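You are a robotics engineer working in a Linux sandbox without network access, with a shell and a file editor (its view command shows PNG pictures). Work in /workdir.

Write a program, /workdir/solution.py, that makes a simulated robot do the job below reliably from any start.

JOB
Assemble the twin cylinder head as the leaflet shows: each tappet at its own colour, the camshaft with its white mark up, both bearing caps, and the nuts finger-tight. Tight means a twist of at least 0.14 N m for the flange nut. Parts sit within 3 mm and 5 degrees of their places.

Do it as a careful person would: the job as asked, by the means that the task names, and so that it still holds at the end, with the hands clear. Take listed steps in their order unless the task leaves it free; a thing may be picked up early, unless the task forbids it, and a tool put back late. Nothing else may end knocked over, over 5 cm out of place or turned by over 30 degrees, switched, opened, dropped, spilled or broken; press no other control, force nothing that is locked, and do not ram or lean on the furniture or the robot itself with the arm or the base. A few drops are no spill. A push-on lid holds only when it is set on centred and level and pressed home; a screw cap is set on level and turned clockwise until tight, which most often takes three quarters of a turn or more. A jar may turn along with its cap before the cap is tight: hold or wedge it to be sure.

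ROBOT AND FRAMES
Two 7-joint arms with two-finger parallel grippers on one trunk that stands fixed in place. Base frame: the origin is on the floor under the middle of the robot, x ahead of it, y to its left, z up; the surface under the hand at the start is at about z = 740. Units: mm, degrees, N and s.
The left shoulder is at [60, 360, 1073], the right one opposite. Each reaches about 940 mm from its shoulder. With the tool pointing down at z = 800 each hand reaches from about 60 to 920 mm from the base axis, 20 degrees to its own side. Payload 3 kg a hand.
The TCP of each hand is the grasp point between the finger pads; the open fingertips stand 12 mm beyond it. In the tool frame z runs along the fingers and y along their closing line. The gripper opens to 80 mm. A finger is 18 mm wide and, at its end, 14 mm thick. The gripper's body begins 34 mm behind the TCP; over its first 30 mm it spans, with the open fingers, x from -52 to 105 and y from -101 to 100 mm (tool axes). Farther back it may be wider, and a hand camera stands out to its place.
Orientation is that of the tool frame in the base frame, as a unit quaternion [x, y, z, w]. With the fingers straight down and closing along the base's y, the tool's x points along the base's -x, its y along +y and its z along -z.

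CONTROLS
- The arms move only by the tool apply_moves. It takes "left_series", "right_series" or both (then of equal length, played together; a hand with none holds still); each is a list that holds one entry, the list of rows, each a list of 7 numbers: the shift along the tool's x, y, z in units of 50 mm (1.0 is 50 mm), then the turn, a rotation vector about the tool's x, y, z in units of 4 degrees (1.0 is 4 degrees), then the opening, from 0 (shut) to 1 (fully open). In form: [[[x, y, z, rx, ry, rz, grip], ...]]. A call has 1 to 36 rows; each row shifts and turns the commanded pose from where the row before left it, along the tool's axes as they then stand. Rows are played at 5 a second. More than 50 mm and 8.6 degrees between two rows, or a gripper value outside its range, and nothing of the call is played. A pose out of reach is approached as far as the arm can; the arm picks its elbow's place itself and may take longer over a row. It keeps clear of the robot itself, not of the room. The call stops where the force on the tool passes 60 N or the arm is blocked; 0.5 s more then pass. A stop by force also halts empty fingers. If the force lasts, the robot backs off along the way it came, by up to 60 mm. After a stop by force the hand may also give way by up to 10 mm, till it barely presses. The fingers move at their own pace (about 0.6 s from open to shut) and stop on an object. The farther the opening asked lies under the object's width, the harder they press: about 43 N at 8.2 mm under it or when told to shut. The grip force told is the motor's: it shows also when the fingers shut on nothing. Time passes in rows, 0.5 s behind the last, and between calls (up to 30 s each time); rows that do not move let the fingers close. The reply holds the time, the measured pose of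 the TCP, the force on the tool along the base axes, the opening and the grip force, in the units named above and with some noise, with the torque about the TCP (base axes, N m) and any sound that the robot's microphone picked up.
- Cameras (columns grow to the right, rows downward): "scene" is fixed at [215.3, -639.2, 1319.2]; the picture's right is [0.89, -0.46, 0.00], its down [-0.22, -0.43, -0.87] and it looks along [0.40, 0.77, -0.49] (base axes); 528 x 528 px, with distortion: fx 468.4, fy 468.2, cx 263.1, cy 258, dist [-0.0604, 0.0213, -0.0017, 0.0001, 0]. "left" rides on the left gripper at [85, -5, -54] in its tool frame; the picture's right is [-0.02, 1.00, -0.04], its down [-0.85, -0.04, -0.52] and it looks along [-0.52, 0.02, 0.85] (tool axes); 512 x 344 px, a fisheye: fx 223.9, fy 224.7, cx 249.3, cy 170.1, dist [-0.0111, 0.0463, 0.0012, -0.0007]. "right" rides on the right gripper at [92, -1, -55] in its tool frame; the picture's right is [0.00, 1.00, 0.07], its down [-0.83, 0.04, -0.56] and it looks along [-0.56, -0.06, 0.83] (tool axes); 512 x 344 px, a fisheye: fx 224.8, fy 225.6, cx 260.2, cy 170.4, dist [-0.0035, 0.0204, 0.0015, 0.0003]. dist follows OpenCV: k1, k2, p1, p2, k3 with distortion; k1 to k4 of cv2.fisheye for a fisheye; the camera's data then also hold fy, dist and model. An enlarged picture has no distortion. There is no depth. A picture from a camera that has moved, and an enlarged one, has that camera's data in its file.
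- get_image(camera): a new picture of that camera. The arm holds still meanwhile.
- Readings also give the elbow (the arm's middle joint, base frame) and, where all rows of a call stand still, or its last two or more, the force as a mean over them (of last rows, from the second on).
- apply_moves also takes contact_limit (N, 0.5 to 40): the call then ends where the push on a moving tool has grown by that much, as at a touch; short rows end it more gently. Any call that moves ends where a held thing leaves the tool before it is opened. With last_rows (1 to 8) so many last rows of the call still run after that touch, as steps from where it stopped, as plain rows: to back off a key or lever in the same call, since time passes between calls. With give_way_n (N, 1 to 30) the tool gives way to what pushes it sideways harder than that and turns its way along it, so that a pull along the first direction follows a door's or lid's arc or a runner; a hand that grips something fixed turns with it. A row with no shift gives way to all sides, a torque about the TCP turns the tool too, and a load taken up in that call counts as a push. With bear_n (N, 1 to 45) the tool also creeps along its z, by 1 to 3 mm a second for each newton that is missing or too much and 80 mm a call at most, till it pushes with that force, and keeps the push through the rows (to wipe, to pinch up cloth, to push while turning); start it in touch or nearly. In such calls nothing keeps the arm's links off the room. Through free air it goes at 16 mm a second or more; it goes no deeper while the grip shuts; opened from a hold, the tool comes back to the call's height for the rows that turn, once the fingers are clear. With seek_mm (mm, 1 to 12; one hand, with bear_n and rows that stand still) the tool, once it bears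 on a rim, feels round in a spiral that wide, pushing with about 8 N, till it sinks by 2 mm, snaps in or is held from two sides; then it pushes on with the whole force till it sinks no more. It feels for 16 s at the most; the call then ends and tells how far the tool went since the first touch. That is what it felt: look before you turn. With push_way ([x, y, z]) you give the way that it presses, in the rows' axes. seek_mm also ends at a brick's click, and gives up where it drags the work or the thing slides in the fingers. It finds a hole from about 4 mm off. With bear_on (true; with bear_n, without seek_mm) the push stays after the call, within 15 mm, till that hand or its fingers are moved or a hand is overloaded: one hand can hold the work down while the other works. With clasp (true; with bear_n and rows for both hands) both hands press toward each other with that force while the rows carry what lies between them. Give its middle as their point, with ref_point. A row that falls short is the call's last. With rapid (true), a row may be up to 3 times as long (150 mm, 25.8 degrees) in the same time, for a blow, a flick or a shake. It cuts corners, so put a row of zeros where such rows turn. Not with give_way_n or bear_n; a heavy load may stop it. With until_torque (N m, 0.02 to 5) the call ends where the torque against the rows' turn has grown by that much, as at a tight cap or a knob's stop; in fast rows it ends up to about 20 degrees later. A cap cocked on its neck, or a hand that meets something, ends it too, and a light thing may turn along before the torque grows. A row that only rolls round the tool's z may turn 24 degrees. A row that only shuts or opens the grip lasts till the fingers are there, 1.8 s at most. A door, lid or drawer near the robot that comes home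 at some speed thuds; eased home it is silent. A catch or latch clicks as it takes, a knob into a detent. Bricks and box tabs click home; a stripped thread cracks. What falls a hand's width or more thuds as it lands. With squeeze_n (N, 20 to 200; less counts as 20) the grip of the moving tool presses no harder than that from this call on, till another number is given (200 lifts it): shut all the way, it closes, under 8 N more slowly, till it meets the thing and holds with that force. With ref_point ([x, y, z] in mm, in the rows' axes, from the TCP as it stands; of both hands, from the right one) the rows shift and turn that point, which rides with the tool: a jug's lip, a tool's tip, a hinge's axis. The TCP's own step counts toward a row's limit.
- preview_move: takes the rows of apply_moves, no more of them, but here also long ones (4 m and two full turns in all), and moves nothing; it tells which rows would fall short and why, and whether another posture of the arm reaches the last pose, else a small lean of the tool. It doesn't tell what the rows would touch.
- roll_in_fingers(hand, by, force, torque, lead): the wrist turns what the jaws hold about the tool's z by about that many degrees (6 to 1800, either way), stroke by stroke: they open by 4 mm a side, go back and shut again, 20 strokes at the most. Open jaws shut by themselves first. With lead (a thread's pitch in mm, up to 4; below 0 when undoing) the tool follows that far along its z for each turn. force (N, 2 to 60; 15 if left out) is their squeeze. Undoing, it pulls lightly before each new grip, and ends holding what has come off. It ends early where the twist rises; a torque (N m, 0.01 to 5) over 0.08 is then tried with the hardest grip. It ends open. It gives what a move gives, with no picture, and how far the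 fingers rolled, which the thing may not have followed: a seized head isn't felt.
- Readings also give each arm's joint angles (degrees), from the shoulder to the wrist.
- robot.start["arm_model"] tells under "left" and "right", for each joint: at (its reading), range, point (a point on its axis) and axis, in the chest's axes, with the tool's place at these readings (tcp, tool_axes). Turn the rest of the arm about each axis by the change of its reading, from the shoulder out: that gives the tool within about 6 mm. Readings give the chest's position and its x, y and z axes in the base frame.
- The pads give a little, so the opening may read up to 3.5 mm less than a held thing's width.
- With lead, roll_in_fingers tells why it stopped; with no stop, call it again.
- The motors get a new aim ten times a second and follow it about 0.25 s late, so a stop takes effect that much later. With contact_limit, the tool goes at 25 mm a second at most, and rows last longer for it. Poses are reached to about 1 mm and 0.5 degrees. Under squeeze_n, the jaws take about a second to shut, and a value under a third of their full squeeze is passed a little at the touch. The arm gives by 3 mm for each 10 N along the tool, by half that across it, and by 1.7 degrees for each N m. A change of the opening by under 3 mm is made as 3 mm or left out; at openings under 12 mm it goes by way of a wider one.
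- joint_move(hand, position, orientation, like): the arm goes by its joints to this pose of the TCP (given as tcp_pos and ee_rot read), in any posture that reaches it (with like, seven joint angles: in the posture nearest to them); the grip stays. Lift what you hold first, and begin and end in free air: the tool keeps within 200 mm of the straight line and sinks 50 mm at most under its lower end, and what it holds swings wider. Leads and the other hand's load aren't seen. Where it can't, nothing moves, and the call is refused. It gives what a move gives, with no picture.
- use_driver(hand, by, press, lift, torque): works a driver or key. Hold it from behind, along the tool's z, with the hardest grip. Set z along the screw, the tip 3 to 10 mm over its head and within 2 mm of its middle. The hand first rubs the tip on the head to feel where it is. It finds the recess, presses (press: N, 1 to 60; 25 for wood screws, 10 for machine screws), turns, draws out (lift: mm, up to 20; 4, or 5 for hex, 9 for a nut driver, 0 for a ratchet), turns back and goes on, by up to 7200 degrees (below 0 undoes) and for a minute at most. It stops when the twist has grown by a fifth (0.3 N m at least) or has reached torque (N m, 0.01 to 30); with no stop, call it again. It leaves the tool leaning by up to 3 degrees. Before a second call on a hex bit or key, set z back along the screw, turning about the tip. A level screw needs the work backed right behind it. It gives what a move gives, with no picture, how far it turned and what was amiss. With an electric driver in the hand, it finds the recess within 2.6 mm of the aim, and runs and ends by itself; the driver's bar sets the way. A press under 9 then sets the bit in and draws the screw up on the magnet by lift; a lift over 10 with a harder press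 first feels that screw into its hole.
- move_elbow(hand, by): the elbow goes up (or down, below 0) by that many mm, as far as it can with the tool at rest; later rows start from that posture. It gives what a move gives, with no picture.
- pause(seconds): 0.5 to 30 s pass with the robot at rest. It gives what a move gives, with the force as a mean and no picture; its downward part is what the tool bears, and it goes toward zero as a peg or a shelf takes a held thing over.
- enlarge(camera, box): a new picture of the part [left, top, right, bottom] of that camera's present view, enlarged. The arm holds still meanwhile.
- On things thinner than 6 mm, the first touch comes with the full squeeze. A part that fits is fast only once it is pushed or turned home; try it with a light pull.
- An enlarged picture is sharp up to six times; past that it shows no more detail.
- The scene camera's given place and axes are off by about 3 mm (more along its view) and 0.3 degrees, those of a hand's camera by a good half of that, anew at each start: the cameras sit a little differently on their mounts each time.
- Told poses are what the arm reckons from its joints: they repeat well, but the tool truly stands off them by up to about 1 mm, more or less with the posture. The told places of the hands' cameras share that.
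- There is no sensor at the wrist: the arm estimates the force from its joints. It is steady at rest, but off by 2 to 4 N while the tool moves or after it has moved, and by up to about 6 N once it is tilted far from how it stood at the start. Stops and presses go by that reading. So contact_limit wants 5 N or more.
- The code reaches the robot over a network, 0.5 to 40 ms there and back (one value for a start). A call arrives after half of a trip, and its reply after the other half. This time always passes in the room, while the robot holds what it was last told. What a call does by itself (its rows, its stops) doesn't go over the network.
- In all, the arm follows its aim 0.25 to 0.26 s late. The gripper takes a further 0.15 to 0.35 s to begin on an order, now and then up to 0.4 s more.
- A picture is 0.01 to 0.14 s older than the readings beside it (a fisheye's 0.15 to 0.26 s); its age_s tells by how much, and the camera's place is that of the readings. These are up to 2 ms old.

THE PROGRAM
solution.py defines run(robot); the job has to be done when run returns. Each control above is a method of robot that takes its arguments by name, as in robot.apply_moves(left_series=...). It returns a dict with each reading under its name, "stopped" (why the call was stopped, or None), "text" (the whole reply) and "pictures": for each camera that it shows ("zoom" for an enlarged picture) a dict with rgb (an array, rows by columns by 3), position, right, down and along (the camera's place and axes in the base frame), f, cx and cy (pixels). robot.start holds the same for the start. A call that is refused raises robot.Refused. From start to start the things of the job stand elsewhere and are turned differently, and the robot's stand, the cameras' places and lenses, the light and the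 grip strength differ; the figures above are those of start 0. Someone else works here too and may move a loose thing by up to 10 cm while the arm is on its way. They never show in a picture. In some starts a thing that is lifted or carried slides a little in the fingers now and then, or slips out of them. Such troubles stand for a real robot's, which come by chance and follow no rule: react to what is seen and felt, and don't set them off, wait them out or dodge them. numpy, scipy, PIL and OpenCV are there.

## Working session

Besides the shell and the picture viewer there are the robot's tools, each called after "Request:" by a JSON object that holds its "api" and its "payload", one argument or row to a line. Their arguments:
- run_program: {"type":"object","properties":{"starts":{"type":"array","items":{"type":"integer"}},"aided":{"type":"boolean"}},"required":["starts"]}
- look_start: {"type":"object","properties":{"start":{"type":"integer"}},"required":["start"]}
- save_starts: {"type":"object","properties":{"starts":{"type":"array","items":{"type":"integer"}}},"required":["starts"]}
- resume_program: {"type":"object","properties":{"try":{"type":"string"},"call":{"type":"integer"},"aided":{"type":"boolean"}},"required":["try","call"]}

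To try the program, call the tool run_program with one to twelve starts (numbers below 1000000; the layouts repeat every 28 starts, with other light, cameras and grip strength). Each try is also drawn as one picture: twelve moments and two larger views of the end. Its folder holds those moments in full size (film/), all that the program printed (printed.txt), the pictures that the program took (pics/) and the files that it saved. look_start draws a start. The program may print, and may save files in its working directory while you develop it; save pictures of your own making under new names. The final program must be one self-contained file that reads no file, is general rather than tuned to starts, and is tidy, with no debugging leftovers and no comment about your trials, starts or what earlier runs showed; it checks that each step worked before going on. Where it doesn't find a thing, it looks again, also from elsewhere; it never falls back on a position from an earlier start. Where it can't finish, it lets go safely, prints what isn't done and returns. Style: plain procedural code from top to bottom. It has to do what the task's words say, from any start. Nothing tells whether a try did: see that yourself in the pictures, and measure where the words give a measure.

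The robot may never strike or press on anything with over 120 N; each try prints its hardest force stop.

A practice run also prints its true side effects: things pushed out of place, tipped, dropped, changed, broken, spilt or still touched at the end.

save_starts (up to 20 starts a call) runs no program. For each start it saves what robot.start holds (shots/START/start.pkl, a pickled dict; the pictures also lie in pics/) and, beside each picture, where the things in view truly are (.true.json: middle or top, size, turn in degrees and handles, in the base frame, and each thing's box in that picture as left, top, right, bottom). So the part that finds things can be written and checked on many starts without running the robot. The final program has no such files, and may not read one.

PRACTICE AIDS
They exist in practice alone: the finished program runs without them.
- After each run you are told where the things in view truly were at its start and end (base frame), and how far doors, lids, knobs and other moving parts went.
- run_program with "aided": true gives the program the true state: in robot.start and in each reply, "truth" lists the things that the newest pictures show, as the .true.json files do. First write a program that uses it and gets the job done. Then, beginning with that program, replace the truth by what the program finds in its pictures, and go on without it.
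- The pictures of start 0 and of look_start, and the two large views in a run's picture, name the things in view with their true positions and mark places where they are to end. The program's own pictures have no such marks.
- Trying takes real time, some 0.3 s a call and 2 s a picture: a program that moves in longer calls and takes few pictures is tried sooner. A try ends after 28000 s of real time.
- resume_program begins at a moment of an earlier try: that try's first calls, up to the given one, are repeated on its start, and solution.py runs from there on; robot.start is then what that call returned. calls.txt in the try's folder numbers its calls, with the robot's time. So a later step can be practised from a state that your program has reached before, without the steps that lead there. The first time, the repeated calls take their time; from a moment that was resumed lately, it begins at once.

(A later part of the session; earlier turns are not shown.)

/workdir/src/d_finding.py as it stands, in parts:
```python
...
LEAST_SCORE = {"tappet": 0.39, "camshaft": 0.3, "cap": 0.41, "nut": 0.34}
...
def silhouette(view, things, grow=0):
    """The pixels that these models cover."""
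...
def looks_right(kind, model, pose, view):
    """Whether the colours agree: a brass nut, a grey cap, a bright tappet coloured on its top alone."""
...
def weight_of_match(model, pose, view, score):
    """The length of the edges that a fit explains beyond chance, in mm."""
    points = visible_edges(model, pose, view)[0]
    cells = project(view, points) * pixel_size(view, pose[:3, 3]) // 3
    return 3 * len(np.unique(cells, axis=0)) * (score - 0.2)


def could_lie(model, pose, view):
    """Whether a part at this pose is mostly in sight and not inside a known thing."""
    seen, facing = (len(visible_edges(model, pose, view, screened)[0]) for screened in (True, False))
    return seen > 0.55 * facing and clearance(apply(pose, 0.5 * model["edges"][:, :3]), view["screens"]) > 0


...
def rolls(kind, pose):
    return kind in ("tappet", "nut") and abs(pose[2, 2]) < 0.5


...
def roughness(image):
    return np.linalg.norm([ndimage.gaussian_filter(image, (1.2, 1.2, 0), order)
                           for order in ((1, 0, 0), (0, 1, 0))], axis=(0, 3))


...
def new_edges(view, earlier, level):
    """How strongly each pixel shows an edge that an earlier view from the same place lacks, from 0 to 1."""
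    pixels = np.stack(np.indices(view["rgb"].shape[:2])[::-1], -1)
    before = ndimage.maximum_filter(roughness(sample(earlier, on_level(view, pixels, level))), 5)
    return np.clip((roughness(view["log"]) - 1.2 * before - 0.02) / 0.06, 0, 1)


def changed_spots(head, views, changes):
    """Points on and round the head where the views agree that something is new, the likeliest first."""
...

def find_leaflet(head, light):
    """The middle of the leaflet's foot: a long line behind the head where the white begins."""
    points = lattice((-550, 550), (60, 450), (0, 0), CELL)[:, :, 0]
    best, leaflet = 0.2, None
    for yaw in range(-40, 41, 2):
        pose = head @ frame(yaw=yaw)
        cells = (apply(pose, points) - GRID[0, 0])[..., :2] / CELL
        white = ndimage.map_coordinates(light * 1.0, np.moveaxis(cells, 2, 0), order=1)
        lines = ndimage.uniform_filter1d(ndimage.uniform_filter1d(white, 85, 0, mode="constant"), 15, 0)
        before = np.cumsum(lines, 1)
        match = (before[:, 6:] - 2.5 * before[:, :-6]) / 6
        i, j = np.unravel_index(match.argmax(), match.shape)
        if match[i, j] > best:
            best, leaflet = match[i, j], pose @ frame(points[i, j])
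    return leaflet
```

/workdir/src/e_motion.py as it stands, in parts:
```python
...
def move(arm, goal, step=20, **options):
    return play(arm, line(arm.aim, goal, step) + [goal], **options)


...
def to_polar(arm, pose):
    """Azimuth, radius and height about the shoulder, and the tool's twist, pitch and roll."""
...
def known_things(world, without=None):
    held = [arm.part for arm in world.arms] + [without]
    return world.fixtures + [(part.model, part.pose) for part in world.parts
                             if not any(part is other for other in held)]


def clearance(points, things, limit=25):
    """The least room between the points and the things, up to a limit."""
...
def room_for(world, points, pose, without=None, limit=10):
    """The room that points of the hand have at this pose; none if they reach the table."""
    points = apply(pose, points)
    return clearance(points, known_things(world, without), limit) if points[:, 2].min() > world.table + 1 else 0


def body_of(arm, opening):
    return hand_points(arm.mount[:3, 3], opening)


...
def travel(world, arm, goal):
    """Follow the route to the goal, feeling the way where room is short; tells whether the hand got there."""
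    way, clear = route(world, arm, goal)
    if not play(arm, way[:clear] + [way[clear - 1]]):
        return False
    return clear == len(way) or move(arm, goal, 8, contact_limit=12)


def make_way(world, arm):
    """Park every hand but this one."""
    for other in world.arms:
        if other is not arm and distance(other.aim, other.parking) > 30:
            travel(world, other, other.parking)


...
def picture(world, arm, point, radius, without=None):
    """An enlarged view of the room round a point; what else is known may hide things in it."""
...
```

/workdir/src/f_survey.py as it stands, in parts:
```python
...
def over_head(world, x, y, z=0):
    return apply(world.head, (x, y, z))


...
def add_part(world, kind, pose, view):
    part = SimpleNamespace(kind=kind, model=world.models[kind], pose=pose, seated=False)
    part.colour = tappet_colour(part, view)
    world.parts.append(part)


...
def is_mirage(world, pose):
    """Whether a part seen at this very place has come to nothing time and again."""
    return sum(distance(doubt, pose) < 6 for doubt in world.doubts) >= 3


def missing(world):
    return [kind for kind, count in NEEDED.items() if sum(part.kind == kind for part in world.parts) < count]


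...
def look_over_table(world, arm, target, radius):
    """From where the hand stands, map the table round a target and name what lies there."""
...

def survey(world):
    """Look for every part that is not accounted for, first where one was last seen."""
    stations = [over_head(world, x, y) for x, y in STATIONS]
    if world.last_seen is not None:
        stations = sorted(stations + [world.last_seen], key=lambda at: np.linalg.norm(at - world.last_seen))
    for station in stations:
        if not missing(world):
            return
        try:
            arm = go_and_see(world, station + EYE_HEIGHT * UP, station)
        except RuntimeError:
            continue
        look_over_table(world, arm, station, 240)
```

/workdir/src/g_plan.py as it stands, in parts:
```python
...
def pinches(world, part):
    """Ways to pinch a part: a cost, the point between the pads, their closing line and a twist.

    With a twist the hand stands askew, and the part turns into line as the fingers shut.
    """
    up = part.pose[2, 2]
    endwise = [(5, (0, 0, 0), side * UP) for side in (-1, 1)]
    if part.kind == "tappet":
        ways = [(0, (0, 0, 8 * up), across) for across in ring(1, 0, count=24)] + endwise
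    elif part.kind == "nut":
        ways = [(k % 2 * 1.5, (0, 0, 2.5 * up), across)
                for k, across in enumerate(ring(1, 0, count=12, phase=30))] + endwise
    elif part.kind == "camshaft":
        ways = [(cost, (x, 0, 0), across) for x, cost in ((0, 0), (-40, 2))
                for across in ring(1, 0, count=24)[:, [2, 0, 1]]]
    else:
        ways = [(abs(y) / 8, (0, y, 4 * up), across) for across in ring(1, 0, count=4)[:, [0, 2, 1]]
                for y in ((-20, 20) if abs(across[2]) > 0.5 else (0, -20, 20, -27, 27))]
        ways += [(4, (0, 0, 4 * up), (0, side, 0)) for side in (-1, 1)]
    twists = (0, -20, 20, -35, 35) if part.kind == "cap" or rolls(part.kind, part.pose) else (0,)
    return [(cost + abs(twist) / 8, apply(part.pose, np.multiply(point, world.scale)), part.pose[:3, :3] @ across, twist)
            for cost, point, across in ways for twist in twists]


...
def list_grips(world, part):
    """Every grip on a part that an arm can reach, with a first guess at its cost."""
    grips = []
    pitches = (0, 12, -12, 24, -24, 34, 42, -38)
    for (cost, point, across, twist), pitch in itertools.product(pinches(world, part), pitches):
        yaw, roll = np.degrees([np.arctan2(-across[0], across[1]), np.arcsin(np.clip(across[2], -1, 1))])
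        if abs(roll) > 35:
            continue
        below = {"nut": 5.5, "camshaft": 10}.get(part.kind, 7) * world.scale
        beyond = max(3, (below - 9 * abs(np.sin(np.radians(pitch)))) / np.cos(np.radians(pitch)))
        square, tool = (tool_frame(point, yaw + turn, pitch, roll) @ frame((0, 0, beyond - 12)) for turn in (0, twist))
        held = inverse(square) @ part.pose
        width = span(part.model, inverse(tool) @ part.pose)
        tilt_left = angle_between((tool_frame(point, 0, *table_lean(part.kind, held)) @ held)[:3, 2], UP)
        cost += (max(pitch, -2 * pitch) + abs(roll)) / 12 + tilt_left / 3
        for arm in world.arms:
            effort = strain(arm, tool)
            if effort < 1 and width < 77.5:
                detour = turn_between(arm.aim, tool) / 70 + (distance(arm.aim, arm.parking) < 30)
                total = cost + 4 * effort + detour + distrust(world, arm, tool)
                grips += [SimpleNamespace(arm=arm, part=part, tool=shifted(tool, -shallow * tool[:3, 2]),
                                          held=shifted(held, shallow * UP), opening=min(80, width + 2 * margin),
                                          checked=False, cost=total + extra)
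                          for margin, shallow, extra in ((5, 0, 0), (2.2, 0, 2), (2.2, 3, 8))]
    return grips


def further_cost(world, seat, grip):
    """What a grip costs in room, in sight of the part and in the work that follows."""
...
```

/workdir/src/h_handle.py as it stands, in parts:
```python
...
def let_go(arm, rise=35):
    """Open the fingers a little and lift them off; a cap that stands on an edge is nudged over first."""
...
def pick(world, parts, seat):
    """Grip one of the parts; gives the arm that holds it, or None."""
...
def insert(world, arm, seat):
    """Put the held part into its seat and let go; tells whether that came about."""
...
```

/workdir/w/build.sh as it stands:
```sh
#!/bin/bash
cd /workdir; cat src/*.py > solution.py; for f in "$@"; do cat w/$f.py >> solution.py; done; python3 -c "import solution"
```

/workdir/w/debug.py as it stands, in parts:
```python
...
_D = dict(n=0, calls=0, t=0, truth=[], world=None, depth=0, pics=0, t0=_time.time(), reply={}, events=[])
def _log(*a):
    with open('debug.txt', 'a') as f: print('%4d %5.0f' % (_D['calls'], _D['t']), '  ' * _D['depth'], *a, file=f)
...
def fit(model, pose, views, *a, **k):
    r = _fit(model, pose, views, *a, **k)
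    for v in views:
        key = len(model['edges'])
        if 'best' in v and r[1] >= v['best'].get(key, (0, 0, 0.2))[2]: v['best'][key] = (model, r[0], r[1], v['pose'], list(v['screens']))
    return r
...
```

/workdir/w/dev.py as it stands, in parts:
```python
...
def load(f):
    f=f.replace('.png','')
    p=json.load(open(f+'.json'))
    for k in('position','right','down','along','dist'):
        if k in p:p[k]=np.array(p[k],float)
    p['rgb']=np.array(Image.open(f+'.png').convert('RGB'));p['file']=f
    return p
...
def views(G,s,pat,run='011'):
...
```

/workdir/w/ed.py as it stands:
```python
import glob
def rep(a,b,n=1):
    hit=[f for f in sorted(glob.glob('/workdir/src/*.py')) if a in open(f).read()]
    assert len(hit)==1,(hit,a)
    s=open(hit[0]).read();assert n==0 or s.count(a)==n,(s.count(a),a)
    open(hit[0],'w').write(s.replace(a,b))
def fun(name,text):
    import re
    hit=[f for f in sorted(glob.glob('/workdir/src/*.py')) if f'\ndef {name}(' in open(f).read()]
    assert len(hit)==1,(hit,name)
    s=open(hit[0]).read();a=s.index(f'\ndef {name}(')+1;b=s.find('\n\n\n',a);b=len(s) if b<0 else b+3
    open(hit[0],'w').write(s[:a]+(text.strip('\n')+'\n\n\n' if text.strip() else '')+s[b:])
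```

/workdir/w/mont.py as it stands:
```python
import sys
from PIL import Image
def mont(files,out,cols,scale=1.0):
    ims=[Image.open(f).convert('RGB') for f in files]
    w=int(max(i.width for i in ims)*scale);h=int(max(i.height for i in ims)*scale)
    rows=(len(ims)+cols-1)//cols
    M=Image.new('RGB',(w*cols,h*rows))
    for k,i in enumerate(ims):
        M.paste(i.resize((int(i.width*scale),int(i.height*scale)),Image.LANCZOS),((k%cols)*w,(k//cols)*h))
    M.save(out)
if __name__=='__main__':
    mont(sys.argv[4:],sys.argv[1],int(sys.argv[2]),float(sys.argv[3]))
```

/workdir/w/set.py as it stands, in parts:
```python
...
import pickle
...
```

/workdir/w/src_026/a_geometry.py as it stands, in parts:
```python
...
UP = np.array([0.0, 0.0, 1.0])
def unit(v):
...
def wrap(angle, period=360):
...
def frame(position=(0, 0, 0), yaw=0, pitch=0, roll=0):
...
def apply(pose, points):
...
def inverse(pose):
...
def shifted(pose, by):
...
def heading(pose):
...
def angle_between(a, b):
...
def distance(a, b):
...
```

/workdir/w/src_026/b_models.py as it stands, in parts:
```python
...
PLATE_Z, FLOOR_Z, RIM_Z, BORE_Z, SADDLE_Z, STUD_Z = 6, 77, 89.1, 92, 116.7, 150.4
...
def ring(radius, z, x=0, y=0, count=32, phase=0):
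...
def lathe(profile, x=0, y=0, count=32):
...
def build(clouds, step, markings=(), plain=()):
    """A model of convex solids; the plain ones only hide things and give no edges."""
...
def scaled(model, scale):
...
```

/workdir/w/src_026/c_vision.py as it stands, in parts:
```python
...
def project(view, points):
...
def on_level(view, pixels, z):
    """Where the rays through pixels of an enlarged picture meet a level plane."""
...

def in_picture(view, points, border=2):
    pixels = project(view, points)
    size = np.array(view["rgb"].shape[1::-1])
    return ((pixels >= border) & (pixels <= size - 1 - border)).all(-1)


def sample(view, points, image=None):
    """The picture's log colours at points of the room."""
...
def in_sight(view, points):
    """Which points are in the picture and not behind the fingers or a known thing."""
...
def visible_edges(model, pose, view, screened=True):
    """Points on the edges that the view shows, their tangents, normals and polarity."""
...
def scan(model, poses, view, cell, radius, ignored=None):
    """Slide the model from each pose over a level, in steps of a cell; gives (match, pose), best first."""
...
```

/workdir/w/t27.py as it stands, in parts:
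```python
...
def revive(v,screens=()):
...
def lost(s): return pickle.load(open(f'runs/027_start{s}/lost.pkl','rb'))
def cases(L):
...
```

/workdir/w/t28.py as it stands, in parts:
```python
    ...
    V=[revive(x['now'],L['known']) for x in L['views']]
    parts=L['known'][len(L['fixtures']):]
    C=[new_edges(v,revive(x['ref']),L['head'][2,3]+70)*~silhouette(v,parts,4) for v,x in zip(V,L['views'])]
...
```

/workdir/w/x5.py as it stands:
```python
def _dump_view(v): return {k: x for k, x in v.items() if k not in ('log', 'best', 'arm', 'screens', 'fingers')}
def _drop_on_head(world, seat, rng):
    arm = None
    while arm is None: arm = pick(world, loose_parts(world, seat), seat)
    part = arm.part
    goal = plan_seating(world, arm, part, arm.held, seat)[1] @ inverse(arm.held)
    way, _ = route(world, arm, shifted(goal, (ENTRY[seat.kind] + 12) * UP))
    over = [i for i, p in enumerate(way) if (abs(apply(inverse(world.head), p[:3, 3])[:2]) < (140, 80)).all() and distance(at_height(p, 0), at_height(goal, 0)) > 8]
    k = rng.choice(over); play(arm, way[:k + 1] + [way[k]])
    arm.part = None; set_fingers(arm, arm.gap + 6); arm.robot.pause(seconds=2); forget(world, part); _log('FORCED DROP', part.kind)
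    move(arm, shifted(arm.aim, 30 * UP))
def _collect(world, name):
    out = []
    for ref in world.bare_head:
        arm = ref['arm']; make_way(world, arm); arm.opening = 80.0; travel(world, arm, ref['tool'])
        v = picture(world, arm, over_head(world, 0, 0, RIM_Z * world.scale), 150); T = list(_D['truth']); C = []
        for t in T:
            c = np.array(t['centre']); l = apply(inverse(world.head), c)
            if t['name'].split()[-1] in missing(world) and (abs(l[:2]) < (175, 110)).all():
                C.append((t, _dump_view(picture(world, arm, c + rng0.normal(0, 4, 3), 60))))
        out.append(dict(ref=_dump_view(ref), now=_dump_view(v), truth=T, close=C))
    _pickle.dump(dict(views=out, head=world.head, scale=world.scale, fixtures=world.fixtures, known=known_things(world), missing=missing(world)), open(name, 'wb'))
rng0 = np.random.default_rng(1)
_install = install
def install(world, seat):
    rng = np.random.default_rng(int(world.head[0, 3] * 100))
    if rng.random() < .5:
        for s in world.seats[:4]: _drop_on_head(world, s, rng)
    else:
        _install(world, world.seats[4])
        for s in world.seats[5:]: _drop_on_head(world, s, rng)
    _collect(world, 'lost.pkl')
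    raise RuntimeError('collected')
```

View /workdir/w/m.png

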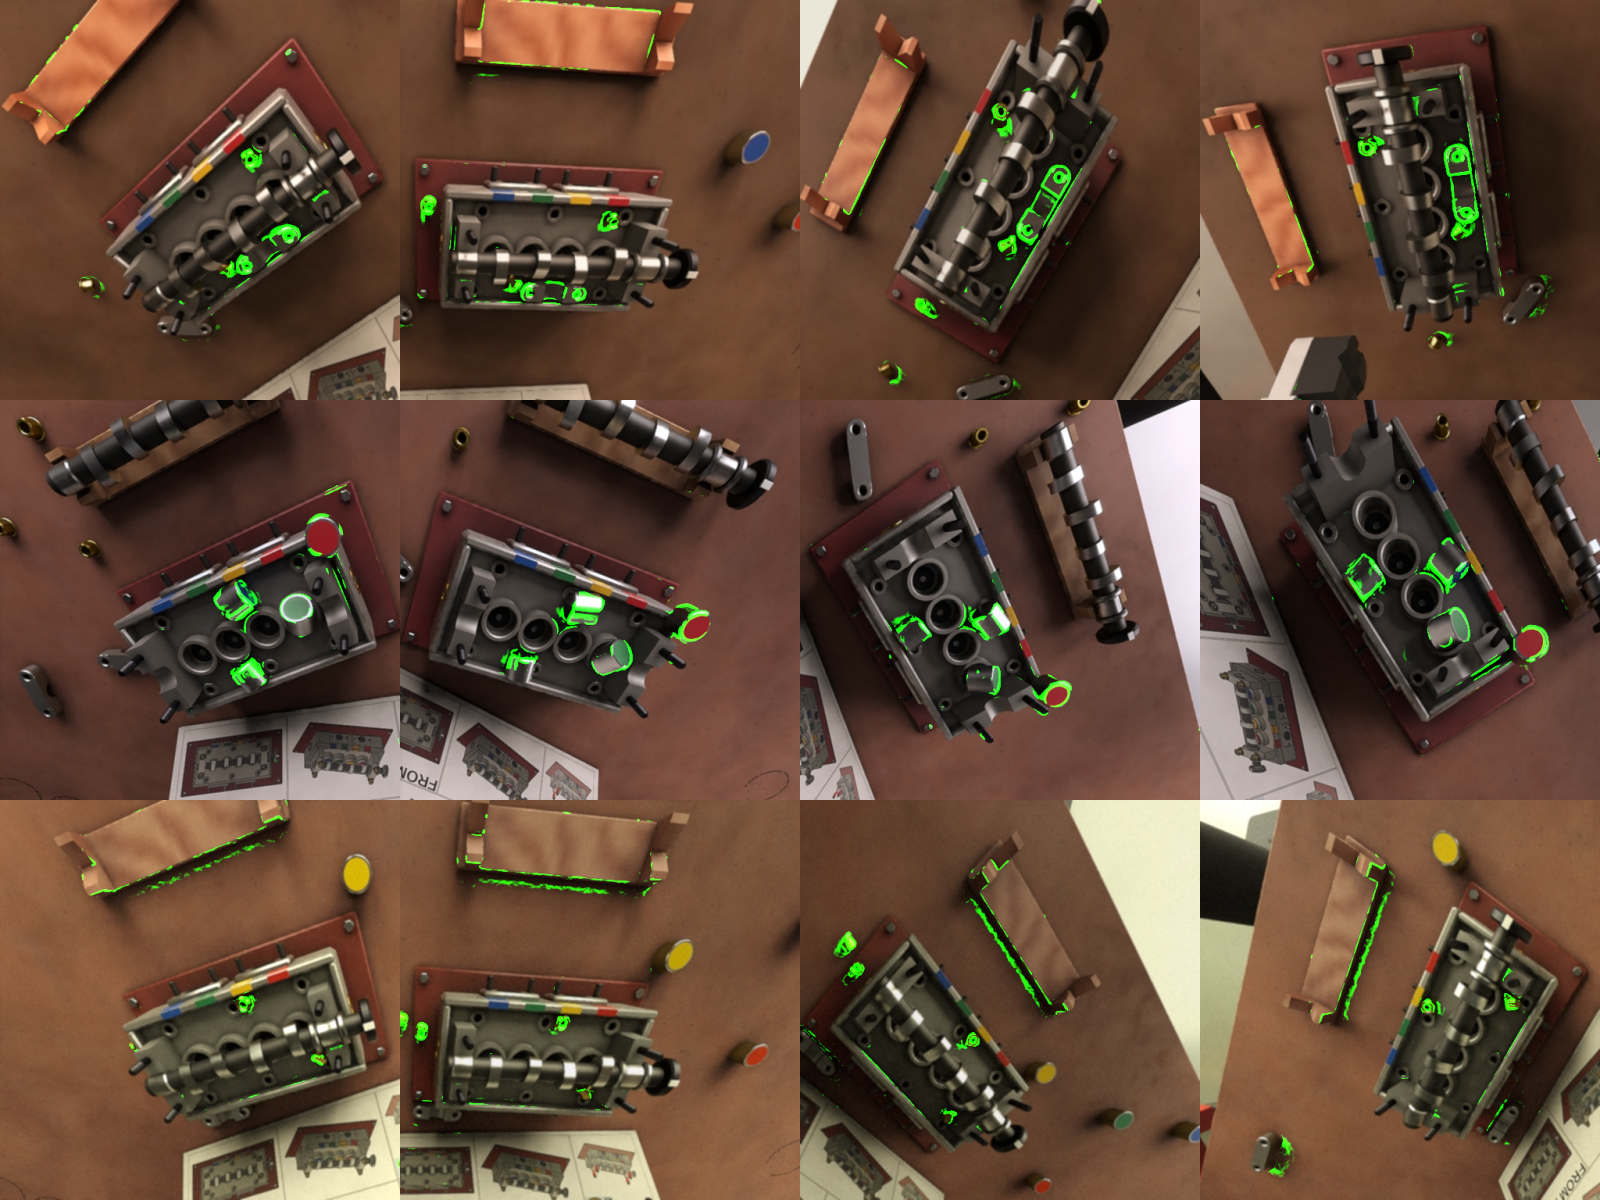

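```bash
cd /workdir && cat > w/e4.py <<'E'
import sys; sys.path.insert(0,'w')
from ed import *
rep('''def find_leaflet(head, light):''','''def find_tumbled(kind, model, views, changes, spot):
    """The pose of a part that lies anyhow near a spot, and how well it fits the views that show it."""
    spins = {"tappet": (0,), "nut": (0, 30), "cap": range(0, 180, 12)}[kind]
    poses = [frame(spot, yaw, pitch) @ frame(yaw=spin) for pitch in range(0, 181, 18) for spin in spins
             for yaw in np.linspace(0, 360, 1 + int(19 * np.sin(np.radians(pitch))), endpoint=False)]
    news = [cv2.GaussianBlur(change, (0, 0), 3) for change in changes]
    shown = [in_sight(view, spot + ring(8, 6)).mean() * sample(view, spot + ring(8, 6), new).mean()
             for view, new in zip(views, news)]
    results = []
    for k in np.argsort(shown)[-2:]:
        for _, start in scan(model, poses, views[k], 1.2, 30 if kind == "cap" else 20, news[k] < 0.1)[:6]:
            pose, _ = fit(model, start, [views[k]], (3, 3, 1, 8, 8, 8), (4, 2))
            ray = unit((pose - views[k]["pose"])[:3, 3])
            results += [fit(model, shifted(pose, depth * ray), views, (3, 3, 5, 6, 6, 6), (3, 2, 1.5))
                        for depth in range(-16, 17, 8)]
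    return max(results, key=lambda result: result[1], default=(None, 0.0))


def find_leaflet(head, light):''')
E
python3 w/e4.py; cat > w/t29.py <<'E'
from t27 import *
import time,sys
for s in range(int(sys.argv[1]),96,2):
    L=lost(s);t0=time.time()
    M={k:scaled(f(),L['scale']) for k,f in(('tappet',tappet_model),('nut',nut_model),('cap',cap_model))}
    V=[revive(x['now'],L['known']) for x in L['views']]
    parts=L['known'][len(L['fixtures']):]
    C=[new_edges(v,revive(x['ref']),L['head'][2,3]+70)*~silhouette(v,parts,4) for v,x in zip(V,L['views'])]
    S=changed_spots(L['head'],V,C)
    T=[t for t,_ in cases(L) if min(np.linalg.norm(p[:3,3]-t['centre']) for m,p in parts)>8]
    out=[];done=[];fa=0
    for p in S[:12]:
        t=min(T,key=lambda t:np.linalg.norm(p-t['centre']));kind=t['name'].split()[-1]
        if np.linalg.norm(p-t['centre'])>45:
            fa+=1
            if fa>2: continue
            P,sc=find_tumbled(kind,M[kind],V,C,p);out.append('[false %s %.2f]'%(kind[0],sc));continue
        if any(t is d for d in done): continue
        done.append(t);P,sc=find_tumbled(kind,M[kind],V,C,p)
        out.append('[%s %.2f d%.1f t%d/%d]'%(kind[0],sc,np.linalg.norm(P[:3,3]-t['centre']),angle_between(P[:3,2],UP),t['tilt']))
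    print(s,len(T),*out,'%.0fs'%(time.time()-t0),flush=True)
E
(python3 w/t29.py 84 & python3 w/t29.py 85; wait) | sort
```

```text
84 3 [n 0.55 d2.5 t176/180] [n 0.43 d1.7 t100/96] [false n 0.33] [n 0.50 d2.2 t3/0] [false n 0.37] 18s
85 2 [t 0.52 d1.9 t144/143] [false t 0.50] [t 0.54 d2.3 t0/0] [false t 0.25] 17s
86 4 [n 0.32 d19.6 t144/101] [c 0.33 d15.6 t35/180] [n 0.36 d4.2 t3/0] [n 0.35 d8.6 t1/0] [false c 0.24] [false n 0.22] 32s
87 3 [n 0.48 d3.4 t4/0] [n 0.30 d4.2 t15/96] [n 0.51 d21.0 t146/93] [false n 0.23] [false n 0.17] 18s
88 3 [t 0.51 d0.9 t89/90] [false t 0.24] [t 0.60 d0.8 t179/0] [t 0.26 d36.1 t93/37] 17s
89 2 [n 0.29 d3.5 t84/96] [false n 0.31] [n 0.41 d3.0 t6/0] [false n 0.20] 15s
90 2 [n 0.51 d2.9 t0/0] [n 0.48 d3.3 t11/0] [false n 0.26] [false n 0.23] 15s
91 2 [n 0.54 d0.9 t1/0] [n 0.56 d1.6 t3/0] [false n 0.31] [false n 0.22] 14s
92 4 [t 0.47 d1.7 t90/90] [t 0.45 d1.1 t91/90] [t 0.50 d2.7 t2/0] [false t 0.25] [t 0.25 d37.0 t51/52] 22s
93 4 [n 0.51 d23.5 t160/0] [n 0.46 d2.6 t4/0] [false n 0.23] [false n 0.27] [c 0.65 d2.1 t2/0] [n 0.36 d0.8 t99/93] 27s
94 3 [t 0.62 d3.4 t176/0] [t 0.59 d2.4 t178/0] [t 0.30 d21.9 t56/0] [false t 0.39] 15s
95 4 [n 0.33 d24.3 t148/96] [n 0.39 d3.5 t11/0] [n 0.40 d8.0 t160/0] [n 0.31 d15.4 t123/93] [false n 0.23] [false n 0.19] 21s
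```

```bash
cd /workdir && cat > w/e5.py <<'E'
import sys; sys.path.insert(0,'w')
from ed import *
fun('find_tumbled','''def all_turns(kind):
    spins = {"tappet": (0,), "nut": (0, 30), "cap": range(0, 180, 12)}[kind]
    return [frame(yaw=yaw, pitch=pitch) @ frame(yaw=spin) for pitch in range(0, 181, 15) for spin in spins
            for yaw in np.linspace(0, 360, 1 + int(23 * np.sin(np.radians(pitch))), endpoint=False)]


def find_tumbled(kind, model, views, spot):
    """The pose of a part that lies anyhow near a spot, from two views, and how well it fits them."""
    poses = [shifted(turn, spot) for turn in all_turns(kind)]
    guesses, matches = [], []
    for view in views:
        starts = scan(model, poses, view, 1.5 if kind == "cap" else 1.0, 30 if kind == "cap" else 22, view["unchanged"])
        fits = [fit(model, start, [view], (3, 3, 5, 8, 8, 8), (4, 2.5, 1.5, 1)) for _, start in starts[:20]]
        for pose, _ in sorted(fits, key=lambda result: -weight_of_match(model, result[0], view, result[1]))[:6]:
            ray = unit((pose - view["pose"])[:3, 3])
            guesses.append(max((fit(model, shifted(pose, depth * ray), views, (3, 3, 5, 3, 3, 3), (3, 2, 1))
                                for depth in range(-18, 19, 6)), key=lambda result: result[1])[0])
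    for guess, flip in itertools.product(guesses, (0, 180)):
        pose = guess @ frame(pitch=flip)
        fits = [fit(model, pose, [view], (1, 1, 1, 1, 1, 1), (2, 1, 1)) + (view,) for view in views]
        if all(looks_right(kind, model, pose, view) for pose, _, view in fits):
            matches.append((sum(weight_of_match(model, pose, view, score) for pose, score, view in fits),
                            pose, [round(score, 2) for _, score, _ in fits]))
    return max(matches, key=lambda match: match[0], default=(0, None, 0))
''')
E
python3 w/e5.py; cat > w/t29.py <<'E'
from t27 import *
import time,sys
from PIL import Image
def draw(name,m,P,vs):
    ims=[]
    for v in vs:
        im=np.ascontiguousarray((v['rgb']*(1-.4*v['unchanged'][...,None])).astype(np.uint8))
        if P is not None:
            for u in project(v,visible_edges(m,P,v)[0]): cv2.circle(im,(int(u[0]),int(u[1])),2,(0,255,0),-1)
        cv2.putText(im,name,(60,80),0,.8,(255,255,0),2);ims.append(im[56:-56,56:-56])
    Image.fromarray(np.hstack(ims)).save('w/f_%s.png'%name)
for s in range(int(sys.argv[1]),96,2):
    L=lost(s);t0=time.time()
    M={k:scaled(f(),L['scale']) for k,f in(('tappet',tappet_model),('nut',nut_model),('cap',cap_model))}
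    V=[revive(x['now'],L['known']) for x in L['views']]
    parts=L['known'][len(L['fixtures']):]
    C=[new_edges(v,revive(x['ref']),L['head'][2,3]+70)*~silhouette(v,parts,4) for v,x in zip(V,L['views'])]
    K=[(t,vs) for t,vs in cases(L) if min(np.linalg.norm(p[:3,3]-t['centre']) for m,p in parts)>8]
    out=[]
    for i,(t,vs) in enumerate(K):
        kind=t['name'].split()[-1];c=np.array(t['centre'])
        blob=[(build([lathe([(r*.7,-r*.7),(r,0),(r*.7,r*.7)],count=12)],9),frame(o['centre'])) for o,_ in K if o is not t for r in[dict(t=21,n=12,c=20)[o['name'].split()[-1][0]]]]
        Ci=[ch*~silhouette(v,blob,4) for v,ch in zip(V,C)]
        S=changed_spots(L['head'],V,Ci);r=[j for j,p in enumerate(S) if np.linalg.norm(p-c)<dict(tappet=26,nut=20,cap=40)[kind]]
        if not r: out.append('[%d %s nospot]'%(i,kind[0]));continue
        p=S[r[0]]
        news=[cv2.GaussianBlur(ch,(0,0),3) for ch in Ci]
        shown=[in_sight(v,p+ring(8,6)).mean()*sample(v,p+ring(8,6),n).mean() for v,n in zip(V,news)]
        two=[]
        for k in np.argsort(shown)[-2:]:
            v=min(vs,key=lambda v:distance(v['pose'],V[k]['pose']))
            px=np.stack(np.indices(v['rgb'].shape[:2])[::-1],-1)
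            two.append(dict(v,unchanged=sample(V[k],on_level(v,px,p[2]),news[k])[...,0]<.05))
        wt,P,sc=find_tumbled(kind,M[kind],two,p)
        d,a=(99,0) if P is None else (np.linalg.norm(P[:3,3]-c),angle_between(P[:3,2],UP))
        bad=d>6 or abs(a-t['tilt'])>12
        out.append('[%d %s#%d w%d %s d%.0f t%d/%d%s]'%(i,kind[0],r[0],wt,np.array(sc).__mul__(100).astype(int),d,a,t['tilt'],' BAD'*int(bad)))
        if bad: draw('%d_%d'%(s,i),M[kind],P,two)
    print(s,*out,'%.0fs'%(time.time()-t0),flush=True)
E
rm -f w/f_*.png w/m.png; (python3 w/t29.py 84 & python3 w/t29.py 85; wait) | sort; python3 w/mont.py w/m.png 3 0.65 w/f_*.png
```

```text
84 [0 n#2 w39 [43 46] d2 t95/96] [1 n#1 w44 [31 55] d1 t0/0] [2 n#0 w81 [64 57] d1 t175/180] 19s
85 [0 t#1 w187 [72 71] d2 t0/0] [1 t#0 w133 [56 61] d1 t143/143] 14s
86 [0 c#0 w201 [55 67] d4 t4/180 BAD] [1 n#1 w42 [47 35] d3 t8/0] [2 n#0 w0 0 d99 t0/101 BAD] [3 n#1 w41 [62 48] d6 t1/0] 32s
87 [0 n#0 w57 [51 52] d4 t94/96] [1 n#0 w74 [57 60] d2 t0/0] [2 n#0 w50 [53 47] d2 t92/93] 18s
88 [0 t#0 w179 [67 73] d1 t37/37] [1 t#0 w147 [66 64] d1 t89/90] [2 t#0 w220 [77 74] d2 t0/0] 18s
89 [0 n#1 w49 [41 45] d3 t1/0] [1 n#0 w37 [39 40] d3 t97/96] 16s
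90 [0 n#0 w36 [36 46] d3 t171/0 BAD] [1 n#0 w68 [50 62] d2 t0/0] 14s
91 [0 n#0 w98 [65 68] d3 t0/0] [1 n#0 w82 [56 61] d1 t1/0] 10s
92 [0 t#0 w154 [65 66] d2 t0/0] [1 t#0 w109 [51 59] d1 t89/90] [2 t#1 w0 0 d99 t0/52 BAD] [3 t#0 w122 [57 59] d2 t90/90] 21s
93 [0 c#0 w243 [70 68] d1 t1/0] [1 n#2 w47 [50 40] d4 t90/93] [2 n#2 w0 0 d99 t0/0 BAD] [3 n#2 w63 [52 54] d3 t1/0] 31s
94 [0 t#0 w196 [76 73] d2 t1/0] [1 t#0 w196 [68 75] d2 t0/0] [2 t#0 w187 [75 67] d2 t1/0] 16s
95 [0 n#0 w44 [51 39] d3 t5/0] [1 n#0 w40 [53 27] d4 t2/0] [2 n#0 w27 [41 33] d6 t89/93 BAD] [3 n#0 w28 [27 45] d2 t96/96] 24s
```

View /workdir/w/m.png

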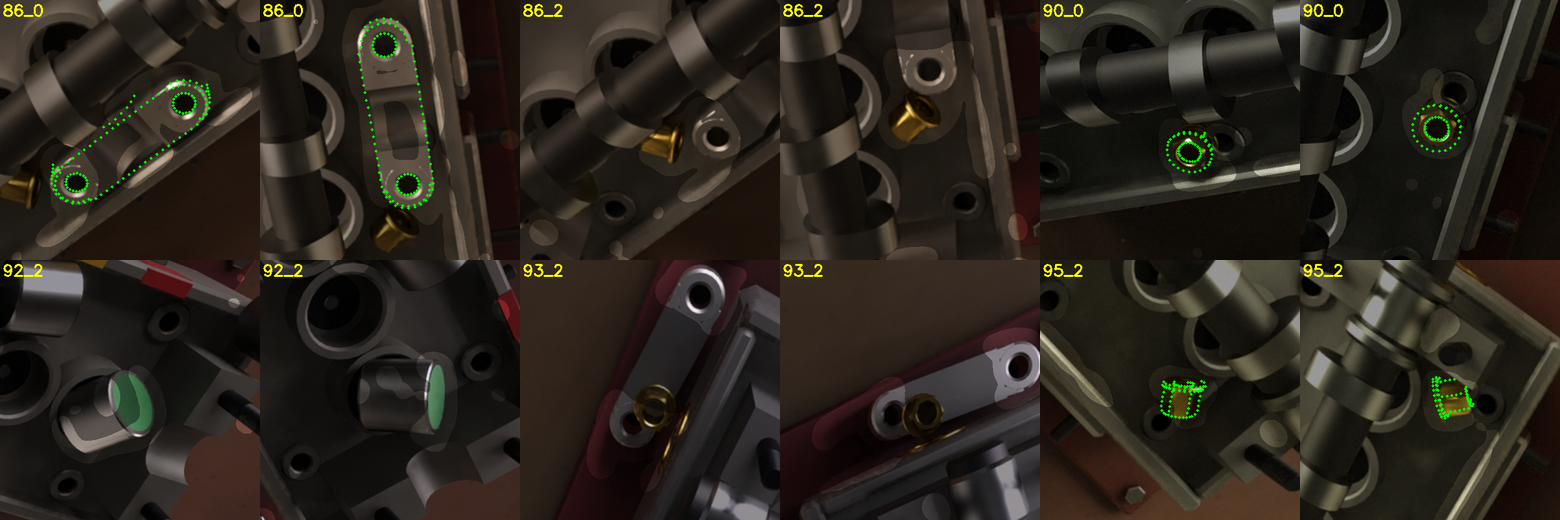

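```bash
cd /workdir && cat > w/e6.py <<'E'
import sys; sys.path.insert(0,'w')
from ed import *
fun('find_tumbled','''def find_tumbled(kind, model, views, spot):
    """The pose of a part that lies anyhow near a spot, from two views, or None."""
    poses = [shifted(turn, spot) for turn in all_turns(kind)]
    cell, radius = (1.5, 30) if kind == "cap" else (1.0, 22)
    guesses, matches = [], []
    for view in views:
        fits = [fit(model, start, [view], (3, 3, 5, 8, 8, 8), (4, 2.5, 1.5, 1))
                for _, start in scan(model, poses, view, cell, radius, view["unchanged"])[:20]]
        for pose, _ in sorted(fits, key=lambda result: -weight_of_match(model, result[0], view, result[1]))[:6]:
            ray = unit((pose - view["pose"])[:3, 3])
            guesses.append(max((fit(model, shifted(pose, depth * ray), views, (3, 3, 5, 3, 3, 3), (3, 2, 1))
                                for depth in range(-18, 19, 6)), key=lambda result: result[1])[0])
    for pose in guesses + [guess @ frame(pitch=180) for guess in guesses]:
        scores = [fit(model, pose, [view], (1, 1, 1, 1, 1, 1), (2, 1, 1))[1] for view in views]
        weight = sum(weight_of_match(model, pose, view, score) for view, score in zip(views, scores)
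                     if could_lie(model, pose, view) and looks_right(kind, model, pose, view))
        if weight > 0 and np.mean(scores) > LEAST_SCORE[kind]:
            matches.append((weight, pose))
    return max(matches, key=lambda match: match[0], default=(0, None))[1]
''')
rep('''def survey(world):''','''def look_as_before(world, earlier, point, radius):
    """A new picture from where an earlier one was taken."""
    arm = earlier["arm"]
    arm.opening = 80.0
    make_way(world, arm)
    travel(world, arm, earlier["tool"])
    return picture(world, arm, point, radius)


def search_head(world):
    """Look for missing parts on and round the head, by what has changed since it was bare."""
    middle = over_head(world, 0, 0, RIM_Z * world.scale)
    views = [look_as_before(world, earlier, middle, 150) for earlier in world.bare_head]
    known = [(part.model, part.pose) for part in world.parts]
    changes = [new_edges(view, earlier, middle[2] - 20) * ~silhouette(view, known, 4)
               for view, earlier in zip(views, world.bare_head)]
    blots = [cv2.GaussianBlur(change, (0, 0), 3) for change in changes]
    for spot in changed_spots(world.head, views, changes)[:5]:
        kinds = [kind for kind in missing(world) if kind != "camshaft"]
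        if not kinds:
            return
        near = spot + ring(8, 6)
        shown = [in_sight(view, near).mean() * sample(view, near, blot).mean() for view, blot in zip(views, blots)]
        pair = []
        for k in np.argsort(shown)[-2:]:
            close = look_as_before(world, world.bare_head[k], spot, 60)
            pair.append(dict(close, unchanged=sample(views[k], level_under(close, spot[2]), blots[k])[..., 0] < 0.05))
        for kind in kinds:
            pose = find_tumbled(kind, world.models[kind], pair, spot)
            if pose is not None and not is_mirage(world, pose):
                add_part(world, kind, pose, pair[1])
                break


def survey(world):''')
rep('''        look_over_table(world, arm, station, 240)
''','''        look_over_table(world, arm, station, 240)
        if count == (2 if world.last_seen is not None else len(stations)) and missing(world):
            search_head(world)
''')
rep("    for station in stations:\n","    for count, station in enumerate(stations, 1):\n")
rep('''    pixels = np.stack(np.indices(view["rgb"].shape[:2])[::-1], -1)
    before = ndimage.maximum_filter(roughness(sample(earlier, on_level(view, pixels, level))), 5)''','''    before = ndimage.maximum_filter(roughness(sample(earlier, level_under(view, level))), 5)''')
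rep('''def in_picture(view, points, border=2):''','''def level_under(view, z):
    """For every pixel, its point on a level plane."""
    return on_level(view, np.stack(np.indices(view["rgb"].shape[:2])[::-1], -1), z)


def in_picture(view, points, border=2):''')
E
python3 w/e6.py
python3 - <<'E'
s=open('/workdir/w/t29.py').read()
s=s.replace("wt,P,sc=find_tumbled(kind,M[kind],two,p)","P=find_tumbled(kind,M[kind],two,p);wt=sc=0").replace("        if bad: draw","        if not bad: pickle.dump((s,t,P),open('w/p_%d_%d.pkl'%(s,i),'wb'))\n        if bad: draw").replace("out.append('[%d %s#%d w%d %s","if bad: out.append('[%d %s#%d w%d %s")
open('/workdir/w/t29.py','w').write(s)
E
(python3 w/t29.py 84 & python3 w/t29.py 85; wait) | grep BAD
cat > w/t30.py <<'E'
from t27 import *
import time
for f in sorted(glob.glob('w/p_*.pkl')):
    s,t,P=pickle.load(open(f,'rb'));w=pickle.load(open(f'runs/027_start{s}/world.pkl','rb'));w.failures=[];t0=time.time()
    kind=t['name'].split()[-1];p=SimpleNamespace(kind=kind,model=w.models[kind],pose=P,seated=False,colour=None);w.parts.append(p)
    seat=[q for q in w.seats if q.kind==kind][0];p.colour=seat.colour
    best=None;n=0
    for g in sorted(list_grips(w,p),key=lambda g:g.cost):
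        if best and g.cost>best[0]: break
        c=g.cost+further_cost(w,seat,g);n+=1
        if np.isfinite(c) and (not best or c<best[0]): best=(c,g)
    l=(apply(inverse(w.head),P[:3,3])/w.scale).round()
    if best: g=best[1];print(f[4:-4],kind,l,t['tilt'],'c%.0f'%best[0],'room %.1f'%room_for(w,body_of(g.arm,g.opening),g.tool,p),to_polar(g.arm,g.tool)[4:].round(),'%.0fs'%(time.time()-t0))
    else: print(f[4:-4],kind,l,t['tilt'],'NONE',n,'%.1f'%max(room_for(w,body_of(g.arm,g.opening),g.tool,p) for g in list_grips(w,p)))
E
python3 w/t30.py
```

```text
86 [0 c#0 w0 0 d4 t4/180 BAD] [2 n#0 w0 0 d99 t0/101 BAD] [3 n#1 w0 0 d99 t0/0 BAD] 34s
88 [0 t#0 w0 0 d99 t0/37 BAD] 18s
90 [0 n#0 w0 0 d3 t171/0 BAD] 12s
93 [2 n#2 w0 0 d99 t0/0 BAD] 32s
92 [2 t#1 w0 0 d99 t0/52 BAD] 25s
95 [2 n#0 w0 0 d99 t0/93 BAD] 22s
84_0 nut [ 73. -43.  82.] 96 NONE 1380 -2.5
84_1 nut [  2. -39.  83.] 0 NONE 435 -0.5
84_2 nut [128. -78.  12.] 180 c61 room 1.4 [34.  0.] 1s
85_0 tappet [-67.  13. 107.] 0 c5 room 4.0 [-0. -1.] 0s
85_1 tappet [-43. -33.  95.] 143 c53 room 3.5 [-12. -20.] 1s
86_1 nut [133. -38.  15.] 0 NONE 441 0.0
87_0 nut [141.  16.  11.] 96 NONE 612 0.0
87_1 nut [146. -41.  13.] 0 c18 room 3.1 [42. -0.] 1s
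87_2 nut [126. -74.  15.] 93 NONE 1239 0.5
88_1 tappet [-31. -39.  90.] 90 c46 room 3.8 [24. -1.] 6s
88_2 tappet [ 34.  -2. 106.] 0 c2 room 10.0 [-0. -0.] 0s
89_0 nut [-13. -60.  96.] 0 c3 room 3.5 [-0.  1.] 0s
89_1 nut [ 49. -97.   6.] 96 NONE 1146 0.0
90_1 nut [-63.  35.  83.] 0 NONE 243 -1.9
91_0 nut [137.  24.  11.] 0 NONE 225 0.0
91_1 nut [62. 29. 82.] 0 NONE 258 -5.6
92_0 tappet [-113.  -58.  102.] 0 c3 room 4.6 [-0.  0.] 0s
92_1 tappet [21. 38. 92.] 90 c32 room 1.6 [24.  0.] 2s
92_3 tappet [ -9. -36.  92.] 90 c50 room 2.1 [42.  0.] 5s
93_0 cap [133. -20.  17.] 0 NONE 1668 0.0
93_1 nut [-70.  35.  82.] 93 NONE 621 -4.8
93_3 nut [127. -75.  13.] 0 c8 room 2.4 [24. -1.] 0s
94_0 tappet [-37. -37.  91.] 0 c7 room 2.7 [12. -2.] 1s
94_1 tappet [  4.  -0. 106.] 0 c2 room 10.0 [-0. -1.] 0s
94_2 tappet [-42.  36.  90.] 0 c7 room 2.0 [12.  1.] 0s
95_0 nut [-14. -45.  83.] 0 NONE 318 -2.4
95_1 nut [141. -13.  19.] 0 NONE 417 0.6
95_3 nut [168. -27.   8.] 96 c55 room 6.8 [-12.  -8.] 1s
```

```bash
cd /workdir && cat > w/e7.py <<'E'
import sys; sys.path.insert(0,'w')
from ed import *
rep('''    twists = (0, -20, 20, -35, 35) if part.kind == "cap" or rolls(part.kind, part.pose) else (0,)
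    return [(cost + abs(twist) / 8, apply(part.pose, np.multiply(point, world.scale)), part.pose[:3, :3] @ across, twist)
            for cost, point, across in ways for twist in twists]
''','''    result = []
    for cost, point, across in ways:
        x, y, z = part.pose[:3, :3] @ across
        yaw, roll = np.degrees([np.arctan2(-x, y), np.arcsin(np.clip(z, -1, 1))])
        twists = [0, -20, 20, -35, 35] if part.kind == "cap" or rolls(part.kind, part.pose) else [0]
        along_head = wrap(heading(world.head) - yaw, 90)
        if part.kind != "camshaft" and abs(along_head) <= max(twists) + 15:
            twists.append(along_head)
        result += [(cost + abs(twist) / 8 + (twist != 0), apply(part.pose, np.multiply(point, world.scale)),
                    yaw, roll, twist) for twist in twists if abs(roll) < 35]
    return result
''')
rep('''a cost, the point between the pads, their closing line and a twist.''','''a cost, the point between the pads, their closing line's yaw and roll, a twist.''')
rep('''    pitches = (0, 12, -12, 24, -24, 34, 42, -38)
    for (cost, point, across, twist), pitch in itertools.product(pinches(world, part), pitches):
        yaw, roll = np.degrees([np.arctan2(-across[0], across[1]), np.arcsin(np.clip(across[2], -1, 1))])
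        if abs(roll) > 35:
            continue
''','''    pitches = (0, 12, -12, 24, -24, 34, -30, 42, -38, 49)
    for (cost, point, yaw, roll, twist), pitch in itertools.product(pinches(world, part), pitches):
''')
E
python3 w/e7.py
python3 - <<'E'
s=open('/workdir/w/t30.py').read()
s=s[:s.index("    else: print")]+'''    else:
        def room(g):
            pts=apply(g.tool,body_of(g.arm,g.opening));return min(clearance(pts,known_things(w,p),5),pts[:,2].min()-w.table)
        g=max(list_grips(w,p),key=room);B=body_of(g.arm,g.opening);pts=apply(g.tool,B);r=room(g)
        idx=np.arange(len(B))
        while len(idx)>1:
            h=idx[:len(idx)//2];idx=h if min(clearance(pts[h],known_things(w,p),5),pts[h,2].min()-w.table)<=r+1e-6 else idx[len(idx)//2:]
        print(f[4:-4],kind,l,t['tilt'],'NONE %.1f'%r,to_polar(g.arm,g.tool)[4:].round(),'hand',B[idx[0]].round(),'head',(apply(inverse(w.head),pts[idx[0]])/w.scale).round())
'''
open('/workdir/w/t30.py','w').write(s)
E
python3 w/t30.py | grep -v tappet
```

```text
84_0 nut [ 73. -43.  82.] 96 NONE -2.5 [34. -6.] hand [-9. 20. -2.] head [ 92. -57.  86.]
84_1 nut [  2. -39.  83.] 0 c12 room 2.3 [24.  1.] 1s
84_2 nut [128. -78.  12.] 180 c61 room 1.4 [34.  0.] 2s
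86_1 nut [133. -38.  15.] 0 c36 room 3.1 [49. -3.] 2s
87_0 nut [141.  16.  11.] 96 NONE -0.7 [-30.  -5.] hand [114.  22. -43.] head [279.   6.  -1.]
87_1 nut [146. -41.  13.] 0 c18 room 3.1 [42. -0.] 1s
87_2 nut [126. -74.  15.] 93 c59 room 2.1 [24. -3.] 2s
89_0 nut [-13. -60.  96.] 0 c3 room 3.5 [-0.  1.] 0s
89_1 nut [ 49. -97.   6.] 96 NONE -3.4 [24.  7.] hand [  5. -15.  12.] head [ 34. -98.   6.]
90_1 nut [-63.  35.  83.] 0 NONE -1.9 [34. -1.] hand [-9. 25.  5.] head [-80.  57.  85.]
91_0 nut [137.  24.  11.] 0 c18 room 1.0 [-30.   1.] 1s
91_1 nut [62. 29. 82.] 0 NONE -5.6 [12. -0.] hand [ 10. -30. -13.] head [ 90.  29. 106.]
93_0 cap [133. -20.  17.] 0 c19 room 1.8 [49.  0.] 4s
93_1 nut [-70.  35.  82.] 93 NONE -4.8 [-24.   1.] hand [  0.  96. -34.] head [ 23.  -3. 126.]
93_3 nut [127. -75.  13.] 0 c8 room 2.4 [24. -1.] 0s
95_0 nut [-14. -45.  83.] 0 NONE -0.2 [-12.  -0.] hand [ 9. 10.  9.] head [-25. -55.  87.]
95_1 nut [141. -13.  19.] 0 c16 room 1.6 [49. -2.] 1s
95_3 nut [168. -27.   8.] 96 c55 room 6.8 [-12.  -8.] 1s
```

```bash
cd /workdir && python3 - <<'E'
import sys; sys.path.insert(0,'w')
from ed import *
rep('''                     if could_lie(model, pose, view) and looks_right(kind, model, pose, view))''','''                     if looks_right(kind, model, pose, view))''')
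s=open('w/x5.py').read()
a=s.index('def _drop_on_head');b=s.index('def _collect')
open('w/x4.py','w').write('\n\n'+s[a:b]+'''_install = install
def install(world, seat):
    rng = _D.setdefault('rng', np.random.default_rng(int(world.head[0, 3] * 100)))
    if rng.random() < dict(tappet=.45, camshaft=0, cap=.3, nut=.2)[seat.kind]: _drop_on_head(world, seat, rng)
    _install(world, seat)
    if seat is world.seats[6]:
        s = world.seats[4]; arm = pick(world, [s.part], s)
        if arm:
            pose = arm.tool @ arm.held; move(arm, pose @ frame(roll=rng.choice([-12, 8])) @ inverse(pose) @ arm.aim, 1, contact_limit=20); let_go(arm); _log('FORCED ROLL')
''')
E
w/build.sh quick debug x4
```

```text
(no output)
```

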